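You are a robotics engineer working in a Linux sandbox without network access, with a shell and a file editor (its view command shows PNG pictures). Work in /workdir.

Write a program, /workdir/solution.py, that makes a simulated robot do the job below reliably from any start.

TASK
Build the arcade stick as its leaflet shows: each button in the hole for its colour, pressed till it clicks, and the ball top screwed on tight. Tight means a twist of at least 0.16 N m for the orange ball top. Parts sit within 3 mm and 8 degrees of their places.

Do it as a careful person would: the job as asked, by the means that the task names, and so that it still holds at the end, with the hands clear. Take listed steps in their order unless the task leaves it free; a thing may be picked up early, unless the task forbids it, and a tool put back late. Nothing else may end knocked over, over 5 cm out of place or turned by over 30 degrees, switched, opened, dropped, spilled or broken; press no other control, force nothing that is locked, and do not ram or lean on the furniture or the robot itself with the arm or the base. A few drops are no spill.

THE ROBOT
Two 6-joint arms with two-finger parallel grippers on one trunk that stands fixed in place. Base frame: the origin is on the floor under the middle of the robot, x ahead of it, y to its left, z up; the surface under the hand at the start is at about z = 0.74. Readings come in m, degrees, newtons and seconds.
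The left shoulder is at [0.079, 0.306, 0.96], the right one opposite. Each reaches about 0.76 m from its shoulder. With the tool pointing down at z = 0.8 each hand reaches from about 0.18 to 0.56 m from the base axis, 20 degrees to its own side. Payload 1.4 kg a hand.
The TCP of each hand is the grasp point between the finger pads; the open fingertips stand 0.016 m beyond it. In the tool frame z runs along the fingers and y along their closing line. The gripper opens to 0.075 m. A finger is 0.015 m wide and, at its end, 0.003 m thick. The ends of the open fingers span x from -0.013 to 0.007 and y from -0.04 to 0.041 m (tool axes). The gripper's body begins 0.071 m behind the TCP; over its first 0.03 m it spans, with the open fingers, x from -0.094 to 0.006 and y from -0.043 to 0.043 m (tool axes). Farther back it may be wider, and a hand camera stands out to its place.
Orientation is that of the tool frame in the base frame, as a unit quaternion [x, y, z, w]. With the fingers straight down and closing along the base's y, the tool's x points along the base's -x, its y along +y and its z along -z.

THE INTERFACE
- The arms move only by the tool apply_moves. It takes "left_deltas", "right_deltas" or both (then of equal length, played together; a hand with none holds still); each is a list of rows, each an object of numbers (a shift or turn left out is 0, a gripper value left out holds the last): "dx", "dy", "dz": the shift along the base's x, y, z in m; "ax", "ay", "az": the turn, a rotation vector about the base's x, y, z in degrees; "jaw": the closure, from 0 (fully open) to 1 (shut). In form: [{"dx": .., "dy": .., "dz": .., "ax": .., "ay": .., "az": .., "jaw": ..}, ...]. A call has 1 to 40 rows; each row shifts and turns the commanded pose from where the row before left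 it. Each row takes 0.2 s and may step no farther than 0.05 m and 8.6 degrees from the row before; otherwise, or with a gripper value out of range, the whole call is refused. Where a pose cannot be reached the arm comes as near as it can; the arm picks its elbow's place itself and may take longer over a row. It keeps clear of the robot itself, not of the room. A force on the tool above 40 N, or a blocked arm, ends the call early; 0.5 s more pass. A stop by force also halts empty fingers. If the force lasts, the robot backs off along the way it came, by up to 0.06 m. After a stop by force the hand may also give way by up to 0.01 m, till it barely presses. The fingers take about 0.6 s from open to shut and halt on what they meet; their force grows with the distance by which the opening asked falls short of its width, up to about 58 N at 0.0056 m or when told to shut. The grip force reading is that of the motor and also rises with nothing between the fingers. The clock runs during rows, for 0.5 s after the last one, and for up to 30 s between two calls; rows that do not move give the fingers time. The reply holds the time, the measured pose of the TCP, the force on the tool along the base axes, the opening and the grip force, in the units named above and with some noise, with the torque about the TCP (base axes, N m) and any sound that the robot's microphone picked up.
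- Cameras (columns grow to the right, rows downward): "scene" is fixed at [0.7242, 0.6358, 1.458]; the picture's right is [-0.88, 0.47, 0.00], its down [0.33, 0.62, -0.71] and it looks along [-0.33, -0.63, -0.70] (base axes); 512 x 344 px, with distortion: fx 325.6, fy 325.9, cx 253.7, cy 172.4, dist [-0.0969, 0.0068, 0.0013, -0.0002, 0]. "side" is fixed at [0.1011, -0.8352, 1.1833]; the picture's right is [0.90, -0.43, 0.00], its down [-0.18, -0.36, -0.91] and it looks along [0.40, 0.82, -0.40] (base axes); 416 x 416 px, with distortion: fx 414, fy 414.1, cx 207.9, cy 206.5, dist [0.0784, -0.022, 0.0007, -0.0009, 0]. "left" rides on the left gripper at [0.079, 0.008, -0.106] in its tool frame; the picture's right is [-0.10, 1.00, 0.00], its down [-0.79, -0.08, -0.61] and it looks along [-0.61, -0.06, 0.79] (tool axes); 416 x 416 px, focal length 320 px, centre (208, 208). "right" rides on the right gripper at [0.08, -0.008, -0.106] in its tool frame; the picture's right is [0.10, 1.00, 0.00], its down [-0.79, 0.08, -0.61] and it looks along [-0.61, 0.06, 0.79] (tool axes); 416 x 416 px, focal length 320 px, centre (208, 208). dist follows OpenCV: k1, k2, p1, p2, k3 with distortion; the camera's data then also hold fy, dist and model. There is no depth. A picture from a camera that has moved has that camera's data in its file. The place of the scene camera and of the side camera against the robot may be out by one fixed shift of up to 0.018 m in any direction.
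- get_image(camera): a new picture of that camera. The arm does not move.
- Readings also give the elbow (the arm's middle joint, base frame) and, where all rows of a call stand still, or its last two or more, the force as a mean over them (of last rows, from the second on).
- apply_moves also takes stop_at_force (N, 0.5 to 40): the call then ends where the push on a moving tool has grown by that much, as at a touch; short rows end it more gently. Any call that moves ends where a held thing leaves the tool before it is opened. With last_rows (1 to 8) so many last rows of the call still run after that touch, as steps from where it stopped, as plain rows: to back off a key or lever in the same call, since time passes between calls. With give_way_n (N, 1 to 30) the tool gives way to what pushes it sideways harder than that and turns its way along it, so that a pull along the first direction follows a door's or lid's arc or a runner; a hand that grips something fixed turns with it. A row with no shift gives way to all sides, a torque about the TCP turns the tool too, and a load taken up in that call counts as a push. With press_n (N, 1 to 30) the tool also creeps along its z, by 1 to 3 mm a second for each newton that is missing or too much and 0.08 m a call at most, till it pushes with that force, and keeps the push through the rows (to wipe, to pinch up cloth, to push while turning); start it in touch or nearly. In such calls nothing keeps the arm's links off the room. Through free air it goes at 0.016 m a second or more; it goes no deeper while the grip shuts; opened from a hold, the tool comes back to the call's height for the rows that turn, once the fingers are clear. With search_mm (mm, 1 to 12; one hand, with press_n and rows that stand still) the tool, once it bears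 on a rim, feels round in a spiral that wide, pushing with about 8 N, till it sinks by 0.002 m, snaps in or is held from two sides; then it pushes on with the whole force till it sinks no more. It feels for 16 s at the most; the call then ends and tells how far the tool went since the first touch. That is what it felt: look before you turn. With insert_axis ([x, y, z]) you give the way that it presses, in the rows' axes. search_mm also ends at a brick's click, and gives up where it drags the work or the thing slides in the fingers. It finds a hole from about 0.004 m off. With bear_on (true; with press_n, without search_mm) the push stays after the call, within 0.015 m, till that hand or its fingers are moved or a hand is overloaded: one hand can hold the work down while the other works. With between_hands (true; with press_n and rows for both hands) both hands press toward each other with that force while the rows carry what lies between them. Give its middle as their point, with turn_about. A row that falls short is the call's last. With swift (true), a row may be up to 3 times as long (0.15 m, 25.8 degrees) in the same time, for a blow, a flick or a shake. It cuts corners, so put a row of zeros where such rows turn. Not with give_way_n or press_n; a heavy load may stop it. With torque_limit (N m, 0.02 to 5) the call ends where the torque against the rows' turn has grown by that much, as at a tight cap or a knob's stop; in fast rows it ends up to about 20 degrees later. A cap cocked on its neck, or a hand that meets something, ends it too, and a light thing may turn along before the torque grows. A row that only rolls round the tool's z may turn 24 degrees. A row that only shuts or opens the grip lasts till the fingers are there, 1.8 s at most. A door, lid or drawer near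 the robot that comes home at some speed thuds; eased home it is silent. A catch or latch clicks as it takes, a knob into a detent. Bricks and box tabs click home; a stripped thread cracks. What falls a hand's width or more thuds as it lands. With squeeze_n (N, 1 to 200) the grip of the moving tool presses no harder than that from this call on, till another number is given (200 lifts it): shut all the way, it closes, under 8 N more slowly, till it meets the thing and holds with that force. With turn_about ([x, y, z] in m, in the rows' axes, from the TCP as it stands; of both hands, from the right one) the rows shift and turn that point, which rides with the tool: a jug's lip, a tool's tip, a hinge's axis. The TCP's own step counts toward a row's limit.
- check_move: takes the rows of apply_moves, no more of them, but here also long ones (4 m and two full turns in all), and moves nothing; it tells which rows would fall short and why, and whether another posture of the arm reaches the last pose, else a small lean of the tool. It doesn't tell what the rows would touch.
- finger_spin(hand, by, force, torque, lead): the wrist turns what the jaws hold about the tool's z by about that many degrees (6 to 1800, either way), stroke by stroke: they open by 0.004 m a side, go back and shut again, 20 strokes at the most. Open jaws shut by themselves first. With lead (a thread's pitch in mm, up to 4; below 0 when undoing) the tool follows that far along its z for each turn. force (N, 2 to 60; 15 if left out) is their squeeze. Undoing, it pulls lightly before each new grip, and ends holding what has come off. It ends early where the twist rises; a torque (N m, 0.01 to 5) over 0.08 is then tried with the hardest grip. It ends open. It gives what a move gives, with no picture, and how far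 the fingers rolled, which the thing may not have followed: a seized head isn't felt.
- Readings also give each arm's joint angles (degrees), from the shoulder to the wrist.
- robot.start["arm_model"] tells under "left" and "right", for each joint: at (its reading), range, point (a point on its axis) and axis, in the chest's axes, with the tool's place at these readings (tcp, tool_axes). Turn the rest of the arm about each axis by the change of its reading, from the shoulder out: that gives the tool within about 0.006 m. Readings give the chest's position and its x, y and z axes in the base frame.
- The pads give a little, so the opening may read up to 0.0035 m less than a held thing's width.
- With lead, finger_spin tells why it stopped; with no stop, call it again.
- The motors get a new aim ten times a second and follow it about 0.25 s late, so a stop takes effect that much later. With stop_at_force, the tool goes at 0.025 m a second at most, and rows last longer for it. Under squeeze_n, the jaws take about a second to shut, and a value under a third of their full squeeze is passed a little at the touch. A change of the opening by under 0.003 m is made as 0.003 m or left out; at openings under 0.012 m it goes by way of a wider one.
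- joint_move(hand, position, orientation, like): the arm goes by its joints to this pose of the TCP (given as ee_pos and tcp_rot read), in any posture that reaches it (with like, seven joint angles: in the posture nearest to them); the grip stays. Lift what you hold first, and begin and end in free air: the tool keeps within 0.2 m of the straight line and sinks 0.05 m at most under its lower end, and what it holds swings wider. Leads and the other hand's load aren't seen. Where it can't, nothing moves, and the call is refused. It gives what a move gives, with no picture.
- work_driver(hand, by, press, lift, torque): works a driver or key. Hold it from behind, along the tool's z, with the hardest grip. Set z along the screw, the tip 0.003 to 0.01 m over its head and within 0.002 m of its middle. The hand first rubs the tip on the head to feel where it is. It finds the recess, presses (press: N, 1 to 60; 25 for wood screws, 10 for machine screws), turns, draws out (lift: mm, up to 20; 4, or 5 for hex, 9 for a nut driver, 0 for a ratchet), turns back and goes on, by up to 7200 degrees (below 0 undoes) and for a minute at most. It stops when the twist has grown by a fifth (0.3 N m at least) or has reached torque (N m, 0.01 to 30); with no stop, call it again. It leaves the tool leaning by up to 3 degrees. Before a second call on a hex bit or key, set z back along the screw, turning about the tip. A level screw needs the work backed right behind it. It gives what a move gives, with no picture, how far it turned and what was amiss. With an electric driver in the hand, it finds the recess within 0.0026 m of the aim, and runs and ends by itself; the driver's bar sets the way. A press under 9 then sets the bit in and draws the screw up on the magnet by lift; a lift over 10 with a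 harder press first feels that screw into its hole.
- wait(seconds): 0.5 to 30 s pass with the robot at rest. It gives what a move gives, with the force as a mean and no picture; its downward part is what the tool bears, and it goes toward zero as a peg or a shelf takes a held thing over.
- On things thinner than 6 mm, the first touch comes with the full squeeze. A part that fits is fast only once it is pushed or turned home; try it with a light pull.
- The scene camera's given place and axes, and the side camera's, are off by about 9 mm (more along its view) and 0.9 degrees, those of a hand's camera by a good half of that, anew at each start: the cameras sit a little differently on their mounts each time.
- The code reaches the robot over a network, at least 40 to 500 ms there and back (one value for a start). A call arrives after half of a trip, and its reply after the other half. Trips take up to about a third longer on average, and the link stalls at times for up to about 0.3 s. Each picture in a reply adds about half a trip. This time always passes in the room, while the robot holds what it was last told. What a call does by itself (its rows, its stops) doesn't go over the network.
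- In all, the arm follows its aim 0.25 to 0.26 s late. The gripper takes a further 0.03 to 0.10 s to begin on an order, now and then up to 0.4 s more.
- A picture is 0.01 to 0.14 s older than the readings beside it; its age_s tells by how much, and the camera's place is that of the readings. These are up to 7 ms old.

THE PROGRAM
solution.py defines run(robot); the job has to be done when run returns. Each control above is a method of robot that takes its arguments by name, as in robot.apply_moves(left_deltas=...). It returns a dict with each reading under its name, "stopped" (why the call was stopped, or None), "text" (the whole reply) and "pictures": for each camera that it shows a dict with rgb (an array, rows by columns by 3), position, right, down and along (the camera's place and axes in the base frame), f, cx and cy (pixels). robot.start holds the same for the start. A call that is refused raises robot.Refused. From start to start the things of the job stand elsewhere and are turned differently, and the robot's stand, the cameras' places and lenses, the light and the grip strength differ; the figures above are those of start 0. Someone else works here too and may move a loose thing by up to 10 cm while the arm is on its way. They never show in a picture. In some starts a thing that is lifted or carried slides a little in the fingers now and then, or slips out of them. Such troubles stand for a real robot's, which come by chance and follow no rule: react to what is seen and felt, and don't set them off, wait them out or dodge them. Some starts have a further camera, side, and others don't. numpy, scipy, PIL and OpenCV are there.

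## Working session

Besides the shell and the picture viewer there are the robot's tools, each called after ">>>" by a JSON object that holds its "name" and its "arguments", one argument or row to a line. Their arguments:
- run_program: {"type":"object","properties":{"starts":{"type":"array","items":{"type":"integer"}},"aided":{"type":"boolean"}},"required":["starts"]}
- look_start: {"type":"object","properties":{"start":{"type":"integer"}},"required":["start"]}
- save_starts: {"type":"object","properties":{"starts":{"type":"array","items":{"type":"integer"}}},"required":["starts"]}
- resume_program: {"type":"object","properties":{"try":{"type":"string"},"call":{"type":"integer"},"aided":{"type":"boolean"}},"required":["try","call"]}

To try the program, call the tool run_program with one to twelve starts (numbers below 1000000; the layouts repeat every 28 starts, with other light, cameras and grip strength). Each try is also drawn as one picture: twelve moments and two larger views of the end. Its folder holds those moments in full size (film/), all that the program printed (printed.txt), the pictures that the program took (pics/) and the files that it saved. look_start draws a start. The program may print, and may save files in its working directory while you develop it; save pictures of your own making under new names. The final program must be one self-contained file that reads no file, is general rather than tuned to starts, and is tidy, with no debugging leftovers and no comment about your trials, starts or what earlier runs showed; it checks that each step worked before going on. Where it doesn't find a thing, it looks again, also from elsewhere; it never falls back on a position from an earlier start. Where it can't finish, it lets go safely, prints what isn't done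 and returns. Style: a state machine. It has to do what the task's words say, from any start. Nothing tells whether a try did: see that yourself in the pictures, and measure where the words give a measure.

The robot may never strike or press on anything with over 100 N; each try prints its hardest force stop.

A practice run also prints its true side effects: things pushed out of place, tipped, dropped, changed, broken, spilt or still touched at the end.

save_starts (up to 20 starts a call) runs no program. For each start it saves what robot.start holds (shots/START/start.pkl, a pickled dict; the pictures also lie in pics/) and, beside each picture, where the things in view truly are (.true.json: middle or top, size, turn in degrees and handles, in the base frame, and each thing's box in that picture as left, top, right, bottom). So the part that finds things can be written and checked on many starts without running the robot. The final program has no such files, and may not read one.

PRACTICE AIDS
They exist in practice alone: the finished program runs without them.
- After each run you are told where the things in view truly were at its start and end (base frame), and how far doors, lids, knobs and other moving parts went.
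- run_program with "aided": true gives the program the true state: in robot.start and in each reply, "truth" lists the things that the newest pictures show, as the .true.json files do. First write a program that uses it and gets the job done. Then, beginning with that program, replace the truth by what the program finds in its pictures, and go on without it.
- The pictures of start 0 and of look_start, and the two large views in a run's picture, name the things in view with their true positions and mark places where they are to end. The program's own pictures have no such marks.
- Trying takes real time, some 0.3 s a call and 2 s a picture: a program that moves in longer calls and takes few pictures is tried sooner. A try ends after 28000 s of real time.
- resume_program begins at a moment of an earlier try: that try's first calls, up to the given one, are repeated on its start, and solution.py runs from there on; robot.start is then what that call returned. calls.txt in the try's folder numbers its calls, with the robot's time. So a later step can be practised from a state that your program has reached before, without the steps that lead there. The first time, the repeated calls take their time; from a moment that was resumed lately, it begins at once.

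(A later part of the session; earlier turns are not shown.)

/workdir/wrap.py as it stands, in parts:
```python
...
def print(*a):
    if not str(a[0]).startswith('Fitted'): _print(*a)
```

View /workdir/runs/080_start335/film.png

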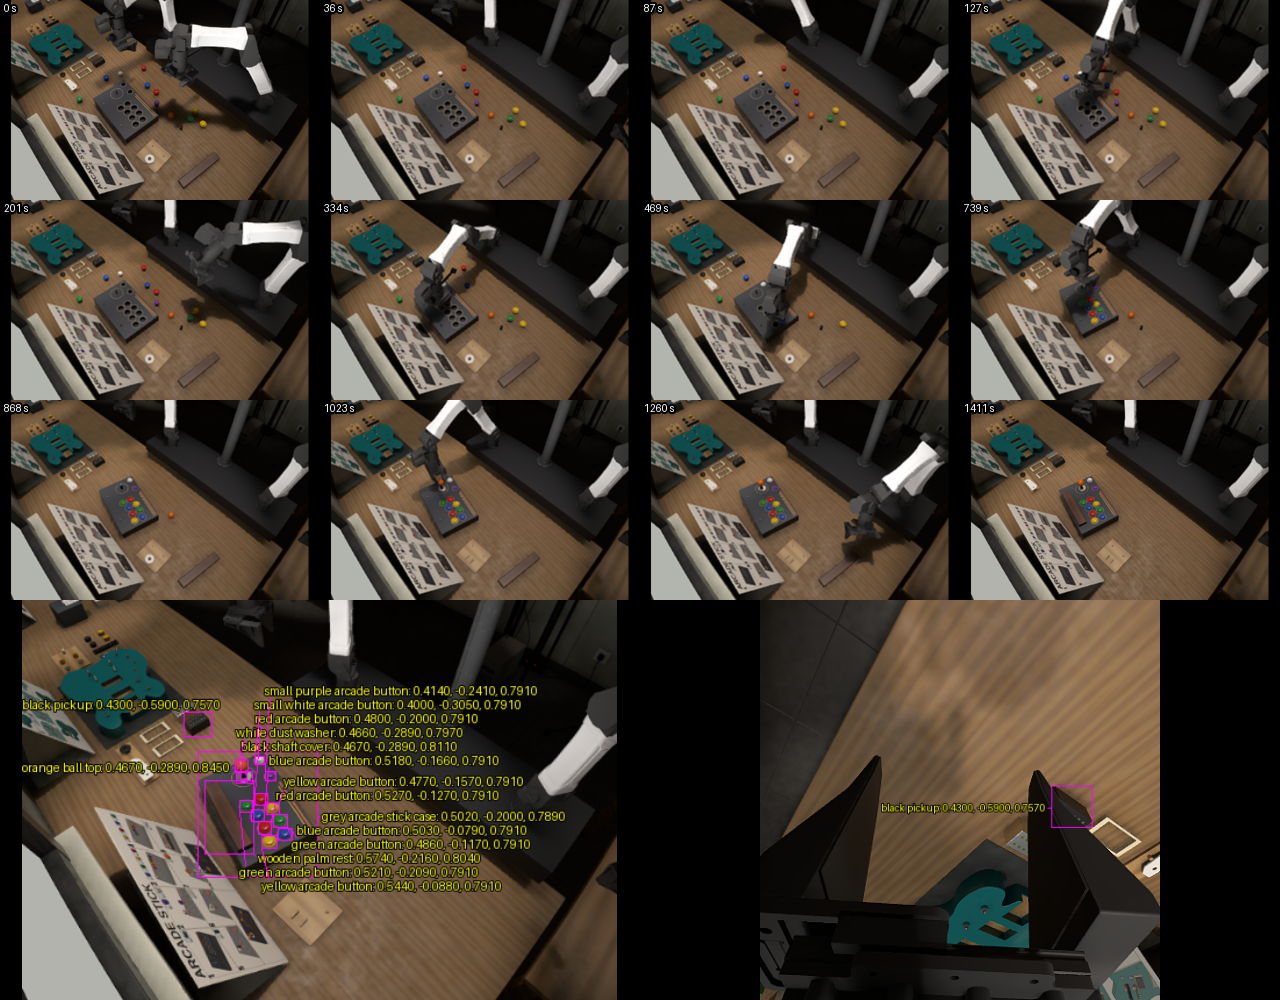

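```bash
cd /workdir && cat > chk.py <<'EOF'
import sys, numpy as np
# line: start; case x y yaw; then c:x,y,z entries
SEATS={'W':[(-125,77)],'P':[(-60,77)],'R':[(-5,22),(77,-8)],'Y':[(36,34),(118,-16)],'G':[(77,34),(-5,-20)],'B':[(118,26),(36,-8)],'c':[(-95,15)],'w':[(-95,15)],'b':[(-95,15)],'r':[(0,-74)]}
Z={'c':811,'w':797,'b':845,'r':804}
for line in open(sys.argv[1]):
    t=line.split()
    if not t: continue
    s=t[0]; cx,cy,yaw=map(float,t[1].split(','))
    items=[(e[0],np.array(e[1:].split(','),float)) for e in t[2:]]
    def res(a):
        R=np.array([[np.cos(a),np.sin(a)],[-np.sin(a),np.cos(a)]]); out=[]; used=[]
        for k,v in items:
            p=R@(v[:2]-[cx,cy]); d=[np.hypot(*(p-np.array(q))) for q in SEATS[k]]
            out.append(min(d)); used.append((k,int(np.argmin(d))))
        return np.array(out),used
    best=min((np.radians(yaw+d) for d in np.arange(-.5,.51,.05)),key=lambda a:(res(a)[0]**2).sum())
    r,used=res(best)
    dz=max(abs(v[2]-Z.get(k,791)) for k,v in items)
    ry=[v[3] for k,v in items if k=='r'][0]
    print(s,'parts',len(set(used)),'worst xy %.1f mm'%r.max(),'worst z %.0f mm'%dz,'rest turn %.0f deg'%abs((ry-yaw+90)%180-90))
EOF
cat > e080.txt <<'EOF'
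332 490,-148,-85 c496,-52,811 w496,-52,797 r416,-155,804,-84 R511,-141,791 Y527,-181,791 G531,-222,791 B527,-263,791 G470,-145,791 B485,-184,791 R489,-225,791 Y485,-267,791 W555,-16,791 P561,-81,791 b496,-52,845
333 477,-27,-83 c480,69,811 w480,70,797 r403,-35,804,-83 R498,-19,791 Y474,-146,791 G519,-100,791 B516,-141,791 G456,-24,791 B473,-64,791 R478,-104,791 Y515,-59,791 W539,106,791 P547,42,791 b481,69,845
334 452,-145,-85 c458,-48,811 w459,-48,797 r378,-151,804,95 R473,-138,791 Y489,-177,791 G493,-218,791 B447,-181,791 G432,-142,791 B489,-260,791 R451,-222,791 Y447,-264,791 W517,-13,791 P523,-78,791 b458,-49,845
335 502,-200,77 c467,-289,811 w466,-289,797 r574,-216,804,-103 R527,-127,791 Y477,-157,791 G521,-209,791 B503,-79,791 G486,-117,791 B518,-166,791 R480,-200,791 Y544,-88,791 W400,-305,791 P414,-241,791 b467,-289,845
336 509,-104,-93 c528,-10,811 w528,-10,797 r435,-100,804,-93 R531,-100,791 Y487,-221,791 G539,-183,791 B499,-140,791 G489,-98,791 B529,-223,791 R497,-181,791 Y541,-142,791 W592,17,791 P589,-48,791 b529,-10,845
337 450,-30,-4 c355,-9,811 w355,-9,797 r444,-104,804,-4 R526,-43,791 Y566,-54,791 G443,-50,791 B569,-12,791 G529,-1,791 B485,-40,791 R446,-8,791 Y488,1,791 W330,55,791 P395,51,791 b356,-9,845
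338 465,20,-90 c480,115,811 w479,115,797 r391,21,804,-90 R457,-57,791 Y449,-98,791 G499,-57,791 B457,-16,791 G445,25,791 B491,-98,791 R487,25,791 Y499,-16,791 W542,145,791 P542,80,791 b480,115,845
339 465,-111,-87 c475,-15,811 w474,-15,797 r391,-114,804,93 R461,-188,791 Y501,-145,791 G503,-186,791 B459,-147,791 G445,-107,791 B497,-227,791 R487,-104,791 Y456,-229,791 W536,18,791 P539,-47,791 b475,-15,845
340 368,-118,33 c280,-157,811 w280,-158,797 r407,-181,804,33 R437,-84,791 Y476,-68,791 G414,-48,791 B402,-106,791 G374,-138,791 B453,-33,791 R352,-103,791 Y380,-70,791 W221,-121,791 P276,-86,791 b280,-157,845
341 465,-130,-90 c480,-34,811 w480,-34,797 r390,-130,804,90 R487,-125,791 Y499,-166,791 G499,-207,791 B457,-166,791 G445,-125,791 B491,-248,791 R457,-207,791 Y449,-248,791 W542,-5,791 P542,-70,791 b480,-35,845
342 454,-121,-91 c470,-26,811 w470,-27,797 r380,-121,804,-91 R476,-117,791 Y436,-239,791 G487,-199,791 B478,-240,791 G434,-116,791 B445,-157,791 R445,-198,791 Y487,-158,791 W533,2,791 P532,-63,791 b471,-27,845
343 436,-31,-79 c434,66,811 w434,66,797 r363,-45,804,-80 R457,-22,791 Y476,-60,791 G484,-101,791 B435,-68,791 G415,-30,791 B483,-142,791 R442,-108,791 Y442,-150,791 W489,106,791 P501,42,791 b433,65,845
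EOF
python3 chk.py e080.txt; cat src/m5_hand.py
```

```text
332 parts 14 worst xy 0.7 mm worst z 0 mm rest turn 1 deg
333 parts 14 worst xy 1.3 mm worst z 0 mm rest turn 0 deg
334 parts 14 worst xy 1.3 mm worst z 0 mm rest turn 0 deg
335 parts 14 worst xy 0.7 mm worst z 0 mm rest turn 0 deg
336 parts 14 worst xy 0.7 mm worst z 0 mm rest turn 0 deg
337 parts 14 worst xy 1.2 mm worst z 0 mm rest turn 0 deg
338 parts 14 worst xy 1.0 mm worst z 0 mm rest turn 0 deg
339 parts 14 worst xy 1.0 mm worst z 0 mm rest turn 0 deg
340 parts 14 worst xy 1.3 mm worst z 0 mm rest turn 0 deg
341 parts 14 worst xy 1.0 mm worst z 0 mm rest turn 0 deg
342 parts 14 worst xy 1.2 mm worst z 0 mm rest turn 0 deg
343 parts 14 worst xy 1.0 mm worst z 0 mm rest turn 1 deg


# ---------------------------------------------------------------------------------------------
# What a hand can do

class Setback(Exception):
    """Something did not go as planned."""


HARDEST = 200              # N; asks for the gripper's full force
HELD_UP = 8                # N; an upward force that tells of something under the hand
STILL = np.zeros(6)
PROBE = 10 * MM            # how far a part is sent past a rim, to tell whether it follows
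FEELING = 0.5              # N; the push with which a part feels its way in, for each mm of rubbing
TWIST = 0.8 * DEG          # of the palm rest as it feels for its pegs, for each mm of rubbing
FINGERTIP = 16 * MM        # beyond the TCP
BALL_OPENING = BALL.width + 20 * MM
BALL_TORQUE = 0.3          # N m; well above the 0.16 that make the ball tight
MOST_BALL_TURNS = 7
SHAFT_OPENING = 32 * MM
DRAG_GIVE = 7 * MM         # by which the hand falls behind its readings as it slides the case
DRAG_LIFT = 0.3            # the upward share of that pull, which eases the case's feet

# By how much a part may have slid and turned in the fingers, how many poses are tried for that,
# and the edge score that it takes to believe it.
SLIPS = (0, 0, 30, 0), (3 * MM, 2.5 * DEG, 45, 0.1), (3 * MM, 10 * DEG, 90, 0.22)


class Hand:
    """An arm at work on the bench. The part that it holds has its guess in the tool's frame."""

    def __init__(self, arm, bench):
        self.arm, self.bench = arm, bench
        self.part, self.parked, self.tours = None, False, 0
        self.target = None         # the tool's pose at the work that it last set out for

    # -- getting about

    def look(self):
        reply = self.arm.link.call('get_image', camera=self.arm.side)
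        return View(reply['pictures'][self.arm.side], self.arm)

    def balls(self, opening=None):
        balls = hand_balls(self.arm, max(self.arm.opening, opening or 0))
        if self.part:
            points = carry(self.part.guess.pose, self.part.shape.hull())
            balls = np.vstack([balls, np.c_[points, np.zeros(len(points))]])
        return balls

    def expect(self, stopped):
        if stopped:
            raise Setback(f'the {self.arm.side} arm {stopped}')

    def travel(self, pose, opening=None):
        arm, self.parked = self.arm, False
        arm.get_in_step()
        for margin in (18 * MM, 8 * MM):
            path = find_path(arm, arm.q, arm.joints_for(pose), self.balls(opening),
                             self.bench.solids(), margin)
            if path is not None:
                break
        else:
            raise Setback(f'the {arm.side} arm finds no free way')
        self.expect(arm.follow(path, opening=opening))
        if not is_near(arm.command, arm.reading, 25 * MM, 6 * DEG):
            arm.in_step = False
            raise Setback(f'the {arm.side} arm falls short')

    def come_above(self, tool, opening=None, height=HOVER):
        self.target = tool
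        self.travel(shift(*way_up(tool) * height) @ tool, opening)

    def way_out(self, height):
        """Joint readings that lift the tool as far as the arm reaches; where the robot's body is
        in the way, they draw it back along the fingers."""
        arm, pose, paths = self.arm, self.arm.pose, []
        for way in (way_up(pose), unit(UP - pose[:3, 2]), -pose[:3, 2]):
            q = arm.joints_for(rigid(np.eye(3), np.linspace(0, height, 6)[:, None] * way) @ pose)
            q = q[:max(np.cumprod(arm.slack(q) > 0).sum(), 2)]
            paths.append((clearance(arm, q[1:], self.balls(), ROBOT_BODY, 0).min(), q))
        return max(paths, key=lambda path: min(path[0], -2 * MM))[1]

    def rise(self, height=HOVER):
        self.expect(self.arm.follow(self.way_out(height)))

    def station(self, heading, reach, height, pitch):
        """A pose of the tool round the arm's base; the heading counts toward the arm's own side."""
        heading *= np.sign(self.arm.chain.base[1]) * DEG
        place = self.arm.chain.base + [reach * np.cos(heading), reach * np.sin(heading), height]
        return tool_pose(place, heading, pitch * DEG)

    def park(self):
        if not self.parked:
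            self.travel(self.station(60, 0.24, 1.0, 0))
            self.parked = True

    def views_from(self, poses):
        """Looks from those of the poses that the hand can get to."""
        for pose in poses:
            try:
                self.travel(pose, None if self.part else FULL_OPENING)
            except Setback:
                continue
            yield self.look()

    def views_of(self, target, nearest, count):
        self.tours += 1
        return self.views_from(vantages(self.arm, self.balls(FULL_OPENING), self.bench.solids(),
                                        target, nearest, count, self.tours))

    def survey(self, swing):
        """Looks all round from high up; swing (degrees) turns the whole tour."""
        rounds = (0.25, 0.95, -17), (0.24, 1.03, 6), (0.41, 0.97, 12)
        return self.views_from(self.station(heading + swing, *pose)
                               for k, pose in enumerate(rounds)
                               for heading in range(100 - 12 * k, -55, -35)[::(-1) ** k])

    def get_clear(self):
        """Lifts the hand off what it may touch, with its part if it still holds that freely."""
        if self.part and (self.has_lost() or self.part.shape is BALL and self.is_caught()):
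            self.part = None
        if not self.part:
            self.arm.grip(self.arm.opening + FINGER_ROOM * (self.arm.read('grip_force') > 2))
        self.arm.follow(self.way_out(np.clip(TABLE + 0.16 - self.arm.pose[2, 3], 0, 0.08)))

    # -- taking and leaving parts

    def watch(self, part, drift):
        """Measures a loose part anew; the camera may have drifted by these steps (columns)."""
        points = carry(part.guess.pose, part.shape.hull())
        view = unobstructed(self.look(), self.bench, points, part)
        drift = transfer(view.eye, part.guess.pose[:3, 3]) @ drift
        part.guess = part.guess.widened(drift * np.repeat([[1], [0]], 3, 0))
        if part.shape is not REST and view.shows(view.project(points), 2, BY_THING).mean() < 0.6:
            return
        fit = fit_part(view, part.shape, part.guess)
        outline = carry(fit.seen, part.shape.hull())
        coloured = has_colour(view, outline, LOOKS[part.name][0], 'wood')
        if fit.merit < (0.3 if part.shape is REST else 0.15 if coloured else 0.27):
            self.bench.loose.remove(part)
            raise Setback(f'the {part.name} is not where it was seen')
        part.guess = fit

    def take(self, part, tool):
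        arm, shape = self.arm, part.shape
        grasp, up = invert(part.guess.pose) @ tool, way_up(tool)
        self.come_above(tool, shape.width + FINGER_ROOM)
        self.watch(part, np.c_[arm.doubt(arm.q), columns(3 * MM, 3 * MM, 0, 0, 0, 0)])
        for height in (18 * MM, 0, 0, 0, 0):
            target = shift(*up * height) @ part.guess.pose @ grasp
            if length(target[:3, 3] - arm.pose[:3, 3]) > 2 * MM:
                self.expect(arm.descend(target, up if height else UP))
                self.watch(part, arm.play(arm.q))
            if arm.read('wrist_force')[2] > HELD_UP:
                break
        if length((part.guess.pose @ grasp - arm.pose)[:3, 3]) > 7 * MM:
            raise Setback(f'the hand does not get at the {part.name}')
        self.bench.loose.remove(part)
        self.expect(arm.grip(0, squeeze_n=HARDEST))
        if not shape.width / 2 < arm.opening < shape.width + (4 if shape is REST else 2) * MM:
            raise Setback(f'the fingers have missed the {part.name}')
        inside = squared(shape, part.guess.carried(invert(arm.pose)))
        self.part = Part(part.name, shape, loosened(shape, inside, 0.6 * MM, DEG))
        self.rise()

    def has_lost(self):
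        return self.arm.opening < self.part.shape.width / 2

    def held_in(self, view, blind=False):
        """The held part as the view shows it; failing that and if blind, as it is thought to be."""
        part, shape = self.part, self.part.shape
        if self.has_lost():
            raise Setback(f'the {part.name} has slipped out')
        fits, merits = [], []
        for slide, tilt, draws, handicap in SLIPS:
            guess = loosened(shape, part.guess, slide, tilt).carried(view.tool)
            fits.append(fit_part(view, shape, guess, draws))
            merits.append(fits[-1].merit - handicap)
        best = np.argmax(merits)
        if fits[best].score < 0.2:
            if blind:
                return part.guess.carried(view.tool)
            raise Setback(f'the {part.name} cannot be made out in the fingers')
        if best:
            part.guess = loosened(shape, fits[best].carried(invert(view.tool)), 0.6 * MM, DEG)
        return fits[best]

    def try_other_foot(self):
        """Takes another side of the held ball for the one with the hole, which may lie hidden."""
        guess = self.part.guess
        pitch = 45 * DEG * (tilt_of(guess.pose) > np.pi - 22 * DEG)
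        turned = invert(tool_pose(np.zeros(3), 0, pitch))
        guess.pose = shift(*self.part.place) @ turned @ shift(*-BALL.middle)

    def let_go(self):
        part, self.part = self.part, None
        self.expect(self.arm.grip(part.shape.width + FINGER_ROOM))
        self.rise()

    def lay_down(self):
        """Lowers the part on to whatever is under it, and lets go."""
        self.arm.descend(shift(z=TABLE - self.arm.pose[2, 3]) @ self.arm.pose, stop_at_force=5)
        self.let_go()

    def set_down(self, tool):
        """Sets the part on the table, where it would be with the tool at this pose."""
        arm, part = self.arm, self.part
        spot = tool @ part.guess.pose
        self.come_above(tool)
        view = self.look()
        inside = invert(view.tool) @ self.held_in(view, blind=True).pose
        self.expect(arm.descend(shift(z=-3 * MM) @ spot @ invert(inside)))
        left = displaced(spot, step_between(spot, arm.pose @ inside) * [1, 1, 0, 0, 0, 1])
        guess = Guess(left, columns(MM, MM, 0.5 * MM, 0, 0, 2 * DEG * (part.shape is REST)))
        upright = carry(left, part.shape.hull())[:, 2].max() > TABLE + REST.half[0]
        steady = upright or part.shape not in (BALL, REST) and tilt_of(left) < DEG
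        self.bench.loose.append(Part(part.name, part.shape, guess, studied=steady))
        self.let_go()

    # -- fitting parts

    def aim(self, step):
        """Looks at the held part and the case. Returns the tool's pose, as a function of the
        part's height, that has the part above its seat."""
        view = self.look()
        held = self.held_in(view)
        case = case_in(view.without([carry(held.seen, step.shape.hull())]), self.bench)
        if case is None or case.sought > 30 and case.share < 0.5:
            raise Setback('the case is not where it was seen')
        likes = step.seat(case.pose, 0) @ step.shape.likes
        seat = likes[(likes[:, :3, :3] * held.pose[:3, :3]).sum((1, 2)).argmax()]
        if step.shape is not REST:
            seat = seat @ turn('z', bearing((invert(seat) @ held.pose)[:3, 0]))
        tool = seat @ invert(held.pose) @ view.tool
        q = self.arm.joints_for(shift(z=step.release) @ tool)[None]
        if self.arm.slack(q) < 0 or clearance(self.arm, q, hand_balls(self.arm, self.arm.opening),
                                              self.bench.solids()) < -3 * MM:
            raise Setback(f'the {step.name} has shifted too far in the fingers')
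        return lambda height: shift(z=height) @ tool

    def feel_in(self, tool_at, rim, widths):
        """Lowers the part on to a rim and, if need be, rubs it about there. True once past it."""
        arm, rows, inside = self.arm, np.arange(1, 41), self.part.guess.pose
        past = tool_at(rim - PROBE / 3)[2, 3]
        for width in widths:
            if width:
                swell = width * np.sin(rows * np.pi / 40)
                spiral = swell * MM * np.exp(2j * np.pi * rows / 7 + 1j * width)
                twists = swell * TWIST * (self.part.shape is REST) * np.sin(2 * np.pi * rows / 11)
                poses = tool_at(rim) @ inside @ turn('z', twists) @ invert(inside)
                poses = shift(spiral.real, spiral.imag) @ poses
                self.expect(arm.bear(poses, -FEELING * width * UP))
            self.expect(arm.descend(tool_at(rim - PROBE)))
            if arm.pose[2, 3] < past:
                return True
            if width == widths[0]:
                past = min(past, arm.pose[2, 3] - PROBE / 4)
        return False

    def is_caught(self):
        """Whether the held part stays where it is under a light pull."""
        before = self.arm.pose
        self.expect(self.arm.go(shift(z=12 * MM) @ before, stride=3 * MM))
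        return self.arm.pose[2, 3] - before[2, 3] < 4 * MM

    def insert(self, step, tool):
        """Puts the part into its seat, where it would be let go with the tool at this pose."""
        arm, top = self.arm, step.rims[0]
        above = shift(z=top - step.release) @ tool
        self.come_above(tool, height=top - step.release + 25 * MM)
        for widths in ((0, 3, 4.5), (0, 4, 6), (0, 5, 7)):
            self.expect(arm.descend(shift(z=12 * MM) @ above))
            tool_at = self.aim(step)
            past = all(self.feel_in(tool_at, rim, widths[step.shape is REST:]) for rim in step.rims)
            if past or step.shape is BALL and self.is_caught():
                self.expect(arm.descend(tool_at(step.release)))
                if arm.pose[2, 3] < tool_at(step.release + PROBE)[2, 3]:
                    return self.let_go()
            above = tool_at(top)
            self.expect(arm.go(shift(z=22 * MM) @ above, stride=5 * MM))
        raise Setback(f'the {step.name} does not go in')

    def press(self, tool):
        """Presses with the shut fingers, harder and harder. True once something has clicked."""
        arm = self.arm
        lowest_edge = np.clip(35 * MM * tool[2, 0], -6 * MM, 6 * MM)
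        tool = tool @ shift(x=lowest_edge)
        self.come_above(tool, 0, 20 * MM)
        self.expect(arm.descend(tool))
        arm.link.sounds.clear()
        for force in (15, 21, 28):
            ramp = force * np.r_[np.linspace(0, 1, 8), 1, 1, 0.6, 0.3, 0]
            self.expect(arm.bear(np.tile(tool, (len(ramp), 1, 1)), -ramp[:, None] * UP))
            if clicked := any('snap' in sound or 'click' in sound for sound in arm.link.sounds):
                break
        self.rise(35 * MM)
        return clicked

    def come_to(self, tool, opening):
        """Goes down to a pose that is meant against the case; returns the correction needed."""
        self.come_above(tool, opening)
        case = case_in(self.look(), self.bench)
        if case is None or case.sought > 30 and case.share < 0.5:
            raise Setback('the case is not where it was seen')
        correction = case.pose @ invert(self.bench.case)
        self.expect(self.arm.descend(correction @ tool))
        return correction

    def screw(self, stroke):
        """Turns the ball, stroke by stroke, till its twist stops two strokes in a row early on."""
        arm, reached, turned, stops = self.arm, len(stroke) // 2, 0, 0
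        stroke = arm.joints_for(self.come_to(stroke[reached], BALL_OPENING) @ stroke)
        while stops < 2:
            if turned > MOST_BALL_TURNS * 360 * DEG:
                raise Setback('the ball top does not get tight')
            arm.get_in_step()
            self.expect(arm.follow(stroke[:reached + 1:2][::-1], swing=8.3 * DEG))
            self.expect(arm.rows([STILL], opening=0, squeeze_n=HARDEST))
            if abs(arm.opening - BALL.width) > 6 * MM:
                raise Setback('the fingers have missed the ball top')
            stopped = arm.follow(stroke, torque_limit=BALL_TORQUE) or ''
            reached = length(stroke - arm.q).argmin()
            arm.grip(BALL_OPENING)
            if 'torque' not in stopped and 'left the tool' not in stopped:
                self.expect(stopped)
            stops = stops + 1 if 'torque' in stopped and reached * HEADING_STEP < 40 * DEG else 0
            turned += max(reached * HEADING_STEP, 40 * DEG)
        self.rise()

    def drag(self, tool, way):
        """Slides the case over the table by its shaft, pulling harder till it has come along."""
        arm = self.arm
        self.come_to(tool, SHAFT_OPENING)
        self.expect(arm.grip(0, squeeze_n=HARDEST))
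        if not 3 * MM < arm.opening < 17 * MM:
            raise Setback('the fingers have missed the shaft')
        start, way = arm.pose, way + DRAG_GIVE * unit(way)
        for force in np.arange(0, 20, 1.5):
            pull = force * (unit(way) + DRAG_LIFT * UP)
            self.expect(arm.bear((shift(*way) @ start)[None], pull, stride=3 * MM))
            if (arm.pose - start)[:3, 3] @ unit(way) > length(way) - 2 * MM:
                break
        self.expect(arm.grip(SHAFT_OPENING))
        self.rise()


def squared(shape, inside):
    """The guess at a part in the tool's frame, once the pads have centred and squared it."""
    middle, rotation = carry(inside.pose, shape.middle[None])[0], inside.pose[:3, :3]
    across = rotation @ unit(rotation[1] * shape.faces)
    swing = np.r_[0, -middle[1], 0, np.cross(across, [0, 1, 0])]
    swing = transfer(middle, inside.pose[:3, 3]) @ swing
    return Guess(displaced(inside.pose, swing), inside.doubt * np.c_[[1, 0, 1, 1, 1, 1]])


def loosened(shape, inside, slide, tilt):
    """The guess at a held part that may have slid between the pads and turned about their line."""
    pivot = transfer(carry(inside.pose, shape.middle[None])[0], inside.pose[:3, 3])
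    return inside.widened(columns(slide, min(slide, 0.3 * MM), slide, 0, 0, 0),
                          pivot @ columns(0, 0, 0, min(tilt, DEG / 2), tilt, min(tilt, DEG / 2)))
```

```bash
cd /workdir && cat src/m6_builder.py
```

```text
# ---------------------------------------------------------------------------------------------
# The state machine

ROUGH_SPREAD = np.array([20 * MM, 20 * MM, 0, 0, 0, 4 * DEG])    # of a first guess at the case
ROUGH_DOUBT = columns(*ROUGH_SPREAD)
MOST_SETBACKS = 12         # in one step
AWKWARD = 9                # the cost of a hold from which on it may pay to slide the case
MOST_SLIDES = 3            # in one step
MOST_SHIFT, MOST_SWING = 41 * MM, 18 * DEG      # of the case, from where it stood


def levelled(case):
    return shift(*case[:2, 3], TABLE + CASE_HEIGHT) @ turn('z', bearing(case[:3, 0]))


def most_typical(fits):
    """Of several fits to one part, the one that the others bear out best."""
    axes = np.array([carry(fit.pose, np.outer([0, 30 * MM], UP)).ravel() for fit in fits])
    return fits[(length(axes[:, None] - axes) @ [fit.score ** 2 for fit in fits]).argmin()]


class Builder:
    """Each state is a method that returns the next state."""

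    def __init__(self, robot):
        self.link, self.bench = Link(robot), Bench()
        self.hands = [Hand(Arm(self.link, side), self.bench) for side in SIDES]
        self.hand = self.hands[0]          # the one at work
        self.views, self.surveys = [], 0
        self.home = None                   # where the case stood before it was slid
        self.part = self.transfer = self.focus = None
        self.touched = False               # whether the step's part has been brought to its seat
        self.setbacks, self.insertions, self.slides = Counter(), Counter(), Counter()

    def run(self):
        state = self.look_around
        while state:
            state = self.attempt(state)

    def attempt(self, state):
        try:
            return state()
        except (Setback, self.link.robot.Refused, ValueError, cv2.error) as setback:
            print(f'Setback: {setback}.')
            self.setbacks[self.progress] += 1
            return self.recover if self.setbacks[self.progress] <= MOST_SETBACKS else self.finish

    @property
    def progress(self):
        return len(self.bench.fitted)

    @property
    def step(self):
        return self.bench.steps[0]

    @property
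    def arms(self):
        """The arms, the one at work first."""
        return [hand.arm for hand in sorted(self.hands, key=lambda hand: hand is not self.hand)]

    def use(self, arm):
        """Puts an arm to work, with the other out of its way."""
        for hand in self.hands:
            if hand.arm is not arm:
                hand.park()
        self.hand = next(hand for hand in self.hands if hand.arm is arm)
        return self.hand

    def hand_for(self, place):
        """The hand that is to look at a place."""
        return self.use(min(self.arms, key=lambda arm: length((place - arm.chain.base)[:2])
                            + 0.06 * (arm is not self.hand.arm)))

    # -- getting to know the scene

    def look_around(self):
        swing = (0, 12, -10)[self.surveys % 3]
        self.views = [view for arm in self.arms for view in self.use(arm).survey(swing)]
        self.surveys += 1
        return self.find_case

    def sees_case(self, pose):
        """Looks closely for the case near a pose, and notes it if the printed rings bear it out."""
        self.bench.case, steps = pose, []
        least_matched, least_share = 180 - 4 * self.progress, 0.7 - 0.012 * self.progress
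        for view in self.hand_for(pose[:3, 3]).views_of(pose[:3, 3], 0.27, 4):
            fit = fit_case(view, Guess(pose, ROUGH_DOUBT))
            if fit and fit.matched > least_matched and fit.share > least_share:
                moved = length(carry(fit.pose, RING_MIDDLES) - carry(pose, RING_MIDDLES)).max()
                if self.bench.terrain and moved < 2 * MM:
                    return True
                steps.append(step_between(pose, levelled(fit.pose)))
                self.views.append(view)
                if not view.arm.calibrated:
                    break
        if steps:
            self.bench.case = levelled(displaced(pose, np.median(steps, 0)))
        return bool(steps)

    def find_case(self):
        self.hand.park()
        fixed = [View(self.link.call('get_image', camera=name)['pictures'][name])
                 for name in ('scene', 'side') if name in self.link.robot.start['pictures']]
        if self.bench.case is not None and self.sees_case(self.bench.case):
            return self.calibrate
        if any(map(self.sees_case, case_candidates(fixed + self.views)[:5])):
            return self.calibrate
        self.bench.case = None
        raise Setback('the case is not to be seen')

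    def calibrate(self):
        """Has each arm look at the case from many postures, and fits its errors to what it sees."""
        for arm in self.arms:
            rough, earlier = self.bench.case, [view for view in self.views if view.arm is arm]
            close = list(self.use(arm).views_of(rough[:3, 3], 0.2, 3 if arm.calibrated else 7))
            self.views += close
            if arm.calibrated:
                continue
            spread = ROUGH_SPREAD * (1e-3 if any(other.calibrated for other in self.arms) else 1)
            arm.sightings, arm.finger_fit = [], fit_fingers(arm, close + earlier[::4])
            for view in close + earlier:
                view.relocate()
                doubt = ROUGH_DOUBT / (1 + len(arm.sightings)) ** 2
                sighting = sight_case(view, Guess(self.bench.case, doubt))
                if sighting:
                    arm.sightings.append(sighting)
                    self.bench.case = arm.calibrate(rough, spread)
            if not arm.calibrated:
                raise Setback(f'the {arm.side} arm cannot be calibrated')
            arm.gains = white_balance(close, self.bench)
        for view in self.views:
            view.relocate()
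        return self.take_stock

    def take_stock(self):
        bench = self.bench
        bench.loose, bench.terrain = [], None
        find_parts(self.views, bench, bench.missing(), habit=0.1)
        bench.terrain = Terrain(self.views, bench)
        if bench.rack is None:
            washers = (part.guess.pose for part in bench.loose if part.shape is WASHER)
            bench.rack = next(washers, None)
        return self.hunt

    def hunt(self):
        """While the next part is missing, has a close look at the places that have its colour."""
        bench, name = self.bench, self.step.name
        places = likely_places(self.views, bench, [name])[name] if name in bench.missing() else []
        for place, _ in places[:4]:
            if name in bench.missing():
                self.look_for(place, 0.16)
        return self.choose

    def look_for(self, place, nearest):
        """Looks for the missing parts round a place, from no nearer than that."""
        place = np.r_[place[:2], ground(self.bench, place[:2])]
        views = list(self.hand_for(place).views_of(place, nearest, 4))
        find_parts(views, self.bench, self.bench.missing(), habit=0.04)

    # -- fetching a part

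    def choose(self):
        if not self.bench.steps:
            return self.finish
        seat = self.step.seat(self.bench.case)[:3, 3]
        parts = [part for part in self.bench.loose if part.name == self.step.name]
        if not parts:
            self.focus = seat
            raise Setback(f'the {self.step.name} is not to be seen')
        self.part = min(parts, key=lambda part: length(part.place - seat))
        self.focus = self.part.place
        return self.plan if self.part.studied else self.study

    def study(self):
        """Looks at the part from several sides, to see just how it lies."""
        part, shape = self.part, self.part.shape
        nearest, yaw = 0.14 + shape.hull()[:, 0].max(), bearing(part.guess.pose[:3, 0])
        count = 4 if shape is BALL else 2
        views = list(self.hand_for(part.place).views_of(part.place, nearest, count))
        fit = examine(views, self.bench, part.name, part.place[:2], yaw, 0.04, part)
        if fit is None or fit.score < 0.35:
            self.bench.loose.remove(part)
            raise Setback(f'the {part.name} is not where it was seen')
        foot = -part.guess.pose[:3, 2]
        part.guess, part.studied = fit, True
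        if shape is WASHER and on_rails(fit.pose):
            self.bench.rack = fit.pose = along_rails(views, fit.pose)
        if shape is REST and shows_underside(views, fit.pose):
            fit.pose = fit.pose @ shift(z=shape.height) @ turn('x', np.pi)
        if shape is BALL:
            axis = -find_hole(views, self.bench, part.place, foot)
            turned = turn('z', bearing(axis)) @ turn('y', np.arctan2(length(axis[:2]), axis[2]))
            fit.pose = shape.resting(shift(*part.place) @ turned @ shift(*-shape.middle),
                                     ground(self.bench, part.place[:2]))
        return self.plan

    def plan(self):
        if self.slides[self.progress] < MOST_SLIDES and self.awkward_steps():
            self.slides[self.progress] += 1
            return self.make_room
        pose = self.part.guess.pose
        lies_true = {BALL: tilt_of(pose) < DEG, REST: on_table(pose)}.get(self.part.shape, True)
        self.transfer = self.transfer_of(self.part, lies_true)
        return self.pick if self.transfer.cost < np.inf else self.clear_way

    def transfer_of(self, part, direct):
        bench, pose = self.bench, part.guess.pose
        step = next(step for step in bench.steps if step.name == part.name)
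        return plan_transfer(self.arms, step, pose, step.seat(bench.case, step.release),
                             lambda: spots_for(bench, part, lying=tilt_of(pose) > 45 * DEG),
                             bench.solids(part), direct)

    def clear_way(self):
        """Sets about moving another part, if one lies too close to the one that is wanted."""
        for other in self.bench.loose:
            gap = min(solid.distance(carry(self.part.guess.pose, self.part.shape.hull())).min()
                      for solid in other.shape.solids(other.guess.pose))
            if other is not self.part and gap < 20 * MM:
                self.transfer = self.transfer_of(other, False)
                if self.transfer.spot is not None and self.transfer.cost < np.inf:
                    self.part = other
                    return self.pick
        self.bench.loose.remove(self.part)
        raise Setback(f'the {self.part.name} is out of reach')

    def awkwardness(self, step, bench):
        """The cost of the harder end of a step: taking its part, or holding it at its seat."""
        part = self.part if step is self.step else next(
            (part for part in bench.loose if part.name == step.name), None)
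        poses = [step.seat(bench.case, step.release)] + ([part.guess.pose] if part else [])
        return max(min((holding_costs(arm, step.shape, pose, bench.solids(part))[0]
                        + grasp_costs(arm, step.shape)).min() for arm in self.arms)
                   for pose in poses)

    def awkward_steps(self):
        """The steps for which the case had better stand elsewhere. It is best slid by its bare
        shaft, and never by the ball, so the steps after the cover are thought of in time."""
        steps = {COVER: self.bench.steps, REST: []}.get(self.step.shape, [self.step])
        return [step for step in steps if self.awkwardness(step, self.bench) > AWKWARD]

    def make_room(self):
        """Slides the case a little, if that brings a part or its seat within reach."""
        bench, steps = self.bench, self.awkward_steps()
        self.home = bench.case if self.home is None else self.home

        def cost(way):
            moved = bench.with_case(dragged(bench.case, way))
            step = step_between(self.home, moved.case)
            gap = min(moved.case_solid().distance(carry(part.guess.pose, part.shape.hull())).min()
                      for part in bench.loose)
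            too_far = length(step[:3]) > MOST_SHIFT or length(step[3:]) > MOST_SWING
            if way.any() and (too_far or gap < 6 * MM):
                return np.inf
            return (sum(min(self.awkwardness(step, moved), 30) for step in steps)
                    + length(way) / (20 * MM) + (2 + 6 * max(1 - gap / (20 * MM), 0)) * way.any())

        ways = np.vstack([np.zeros(3)] + [circle(far * MM, 0, 18) for far in (8, 18, 28, 38)])
        way = min(ways, key=cost)
        covered = self.step.shape in (WASHER, BALL)
        height, beyond = (38 * MM, 12 * MM) if covered else (24 * MM, 6 * MM)
        handle = carry(bench.case, np.r_[STICK, height][None])[0]
        touch = plan_touch(self.arms, handle, beyond, SHAFT_OPENING, bench.solids())
        if not way.any() or touch is None:
            self.slides[self.progress] = MOST_SLIDES
            return self.plan
        self.use(touch[0]).drag(touch[1], way)
        bench.case = dragged(bench.case, way)
        return self.plan if self.sees_case(bench.case) else self.look_around

    def pick(self):
        self.use(self.transfer.arm).take(self.part, self.transfer.take)
        return self.bring if self.transfer.spot is None else self.hand_over

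    def hand_over(self):
        """Sets the part down where it can be taken in a better way."""
        tool = plan_delivery(self.hand.arm, self.hand.part, self.transfer.spot, self.bench.solids())
        if tool is None:
            return self.put_aside
        self.hand.set_down(tool)
        return self.choose

    def put_aside(self):
        hand, bench = self.hand, self.bench
        for lying in (False, True):
            spots = spots_for(bench, hand.part, lying)
            tool = plan_delivery(hand.arm, hand.part, spots, bench.solids())
            if tool is not None:
                hand.set_down(tool)
                return self.reassess
        raise Setback(f'there is no place for the {hand.part.name}')

    # -- fitting it

    def bring(self):
        hand, step = self.hand, self.step
        seat = step.seat(self.bench.case, step.release)
        tool = plan_delivery(hand.arm, hand.part, seat, self.bench.solids(), step.care, MM / 2)
        if self.insertions[hand.part] >= 2 and step.shape is BALL:
            hand.try_other_foot()
        if tool is None or self.insertions[hand.part] >= 2:
            return self.put_aside
        self.insertions[hand.part] += 1
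        self.focus, self.touched = seat[:3, 3], True
        hand.insert(step, tool)
        return self.inspect

    def seated(self, leeway, evidence=0.0):
        """Whether the views, on top of the evidence given, speak for the part being in its seat.
        If it is seen askew there, it is noted as loose."""
        step, fits = self.step, []
        for view in itertools.chain([self.hand.look()], self.views_of_seat()):
            lead, askew = fit_at_seat(view, self.bench, step, leeway)
            evidence += lead
            if evidence > (0.25 if step.shape is REST else 0.08):
                break
            fits += filter(None, [askew])
        if evidence <= 0 and sum(fit.score for fit in fits) > 0.78 and step.shape is not BALL:
            studied = step.shape is not REST
            self.bench.loose.append(Part(step.name, step.shape, most_typical(fits), studied))
        return evidence > 0

    def views_of_seat(self):
        place = self.step.seat(self.bench.case)[:3, 3]
        nearest, count = (0.22, 4) if self.step.shape is REST else (0.17, 3)
        yield from self.hand_for(place).views_of(place, nearest, count)

    def inspect(self):
        if not self.seated(self.step.leeway):
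            raise Setback(f'the {self.step.name} is not in its seat')
        return self.secure

    def secure(self):
        ways = {BIG_BUTTON: self.press, SMALL_BUTTON: self.press, BALL: self.screw}
        return ways.get(self.step.shape, self.tick_off)

    def press(self):
        step = self.step
        cap = step.seat(self.bench.case)[:3, 3] + (step.shape.height + MM) * UP
        touch = plan_touch(self.arms, cap, FINGERTIP, 0, self.bench.solids())
        if touch is None or not self.use(touch[0]).press(touch[1]):
            raise Setback(f'the {step.name} has not clicked')
        return self.tick_off

    def screw(self):
        step = self.step
        centre = step.seat(self.bench.case, (step.home + step.release) / 2)[:3, 3] + BALL.middle
        plan = plan_stroke(self.arms, centre, BALL_OPENING, self.bench.solids())
        if plan is None:
            raise Setback('no arm can turn the ball top')
        self.use(plan[0]).screw(plan[1])
        if not self.seated(0):
            raise Setback('the ball top is not down on the shaft')
        return self.tick_off

    def tick_off(self):
        print(f'Fitted: {self.step.name}.')
        self.bench.fitted.append(self.step)
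        self.touched = False
        for hand in self.hands:
            hand.target, hand.arm.shunned = None, []
        return self.choose

    # -- when something has gone wrong

    def recover(self):
        """Gets the hand clear, and sees to it that the next try is made in another posture."""
        hand = self.hand
        if hand.part and hand.has_lost():
            self.focus = hand.arm.pose[:3, 3]
        elif hand.target is not None:
            hand.arm.shunned.append(hand.target)
        hand.target = None
        hand.get_clear()
        if hand.part is None:
            return self.reassess
        return self.bring if hand.part.name == self.step.name else self.put_aside

    def reassess(self):
        bench = self.bench
        if bench.terrain is None or bench.case is None or not self.sees_case(bench.case):
            return self.look_around
        return self.search

    def search(self):
        """Looks for a missing part: in its seat, round the place of the trouble, all over. Every
        third time it looks all over in any case, lest it keep taking something else for it."""
        bench, step = self.bench, self.step
        if step.name not in bench.missing():
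            return self.choose
        if self.touched and self.seated(step.leeway, -0.1):
            return self.secure
        if self.setbacks[self.progress] % 3 == 0:
            return self.look_around
        if step.name in bench.missing():
            self.look_for(self.focus, 0.28)
        return self.look_around if step.name in bench.missing() else self.choose

    def finish(self):
        """Sets down what is held, gets the hands out of the way and tells what is not done."""
        for action in (self.put_aside, self.put_aside, self.hand.lay_down):
            self.attempt(self.hand.get_clear)
            if self.hand.part is None:
                break
            self.attempt(action)
        for hand in self.hands:
            self.attempt(hand.park)
        left = ', '.join(step.name for step in self.bench.steps)
        print(f'Not done: {left}.' if left else 'The arcade stick is built.')


def run(robot):
    Builder(robot).run()
```

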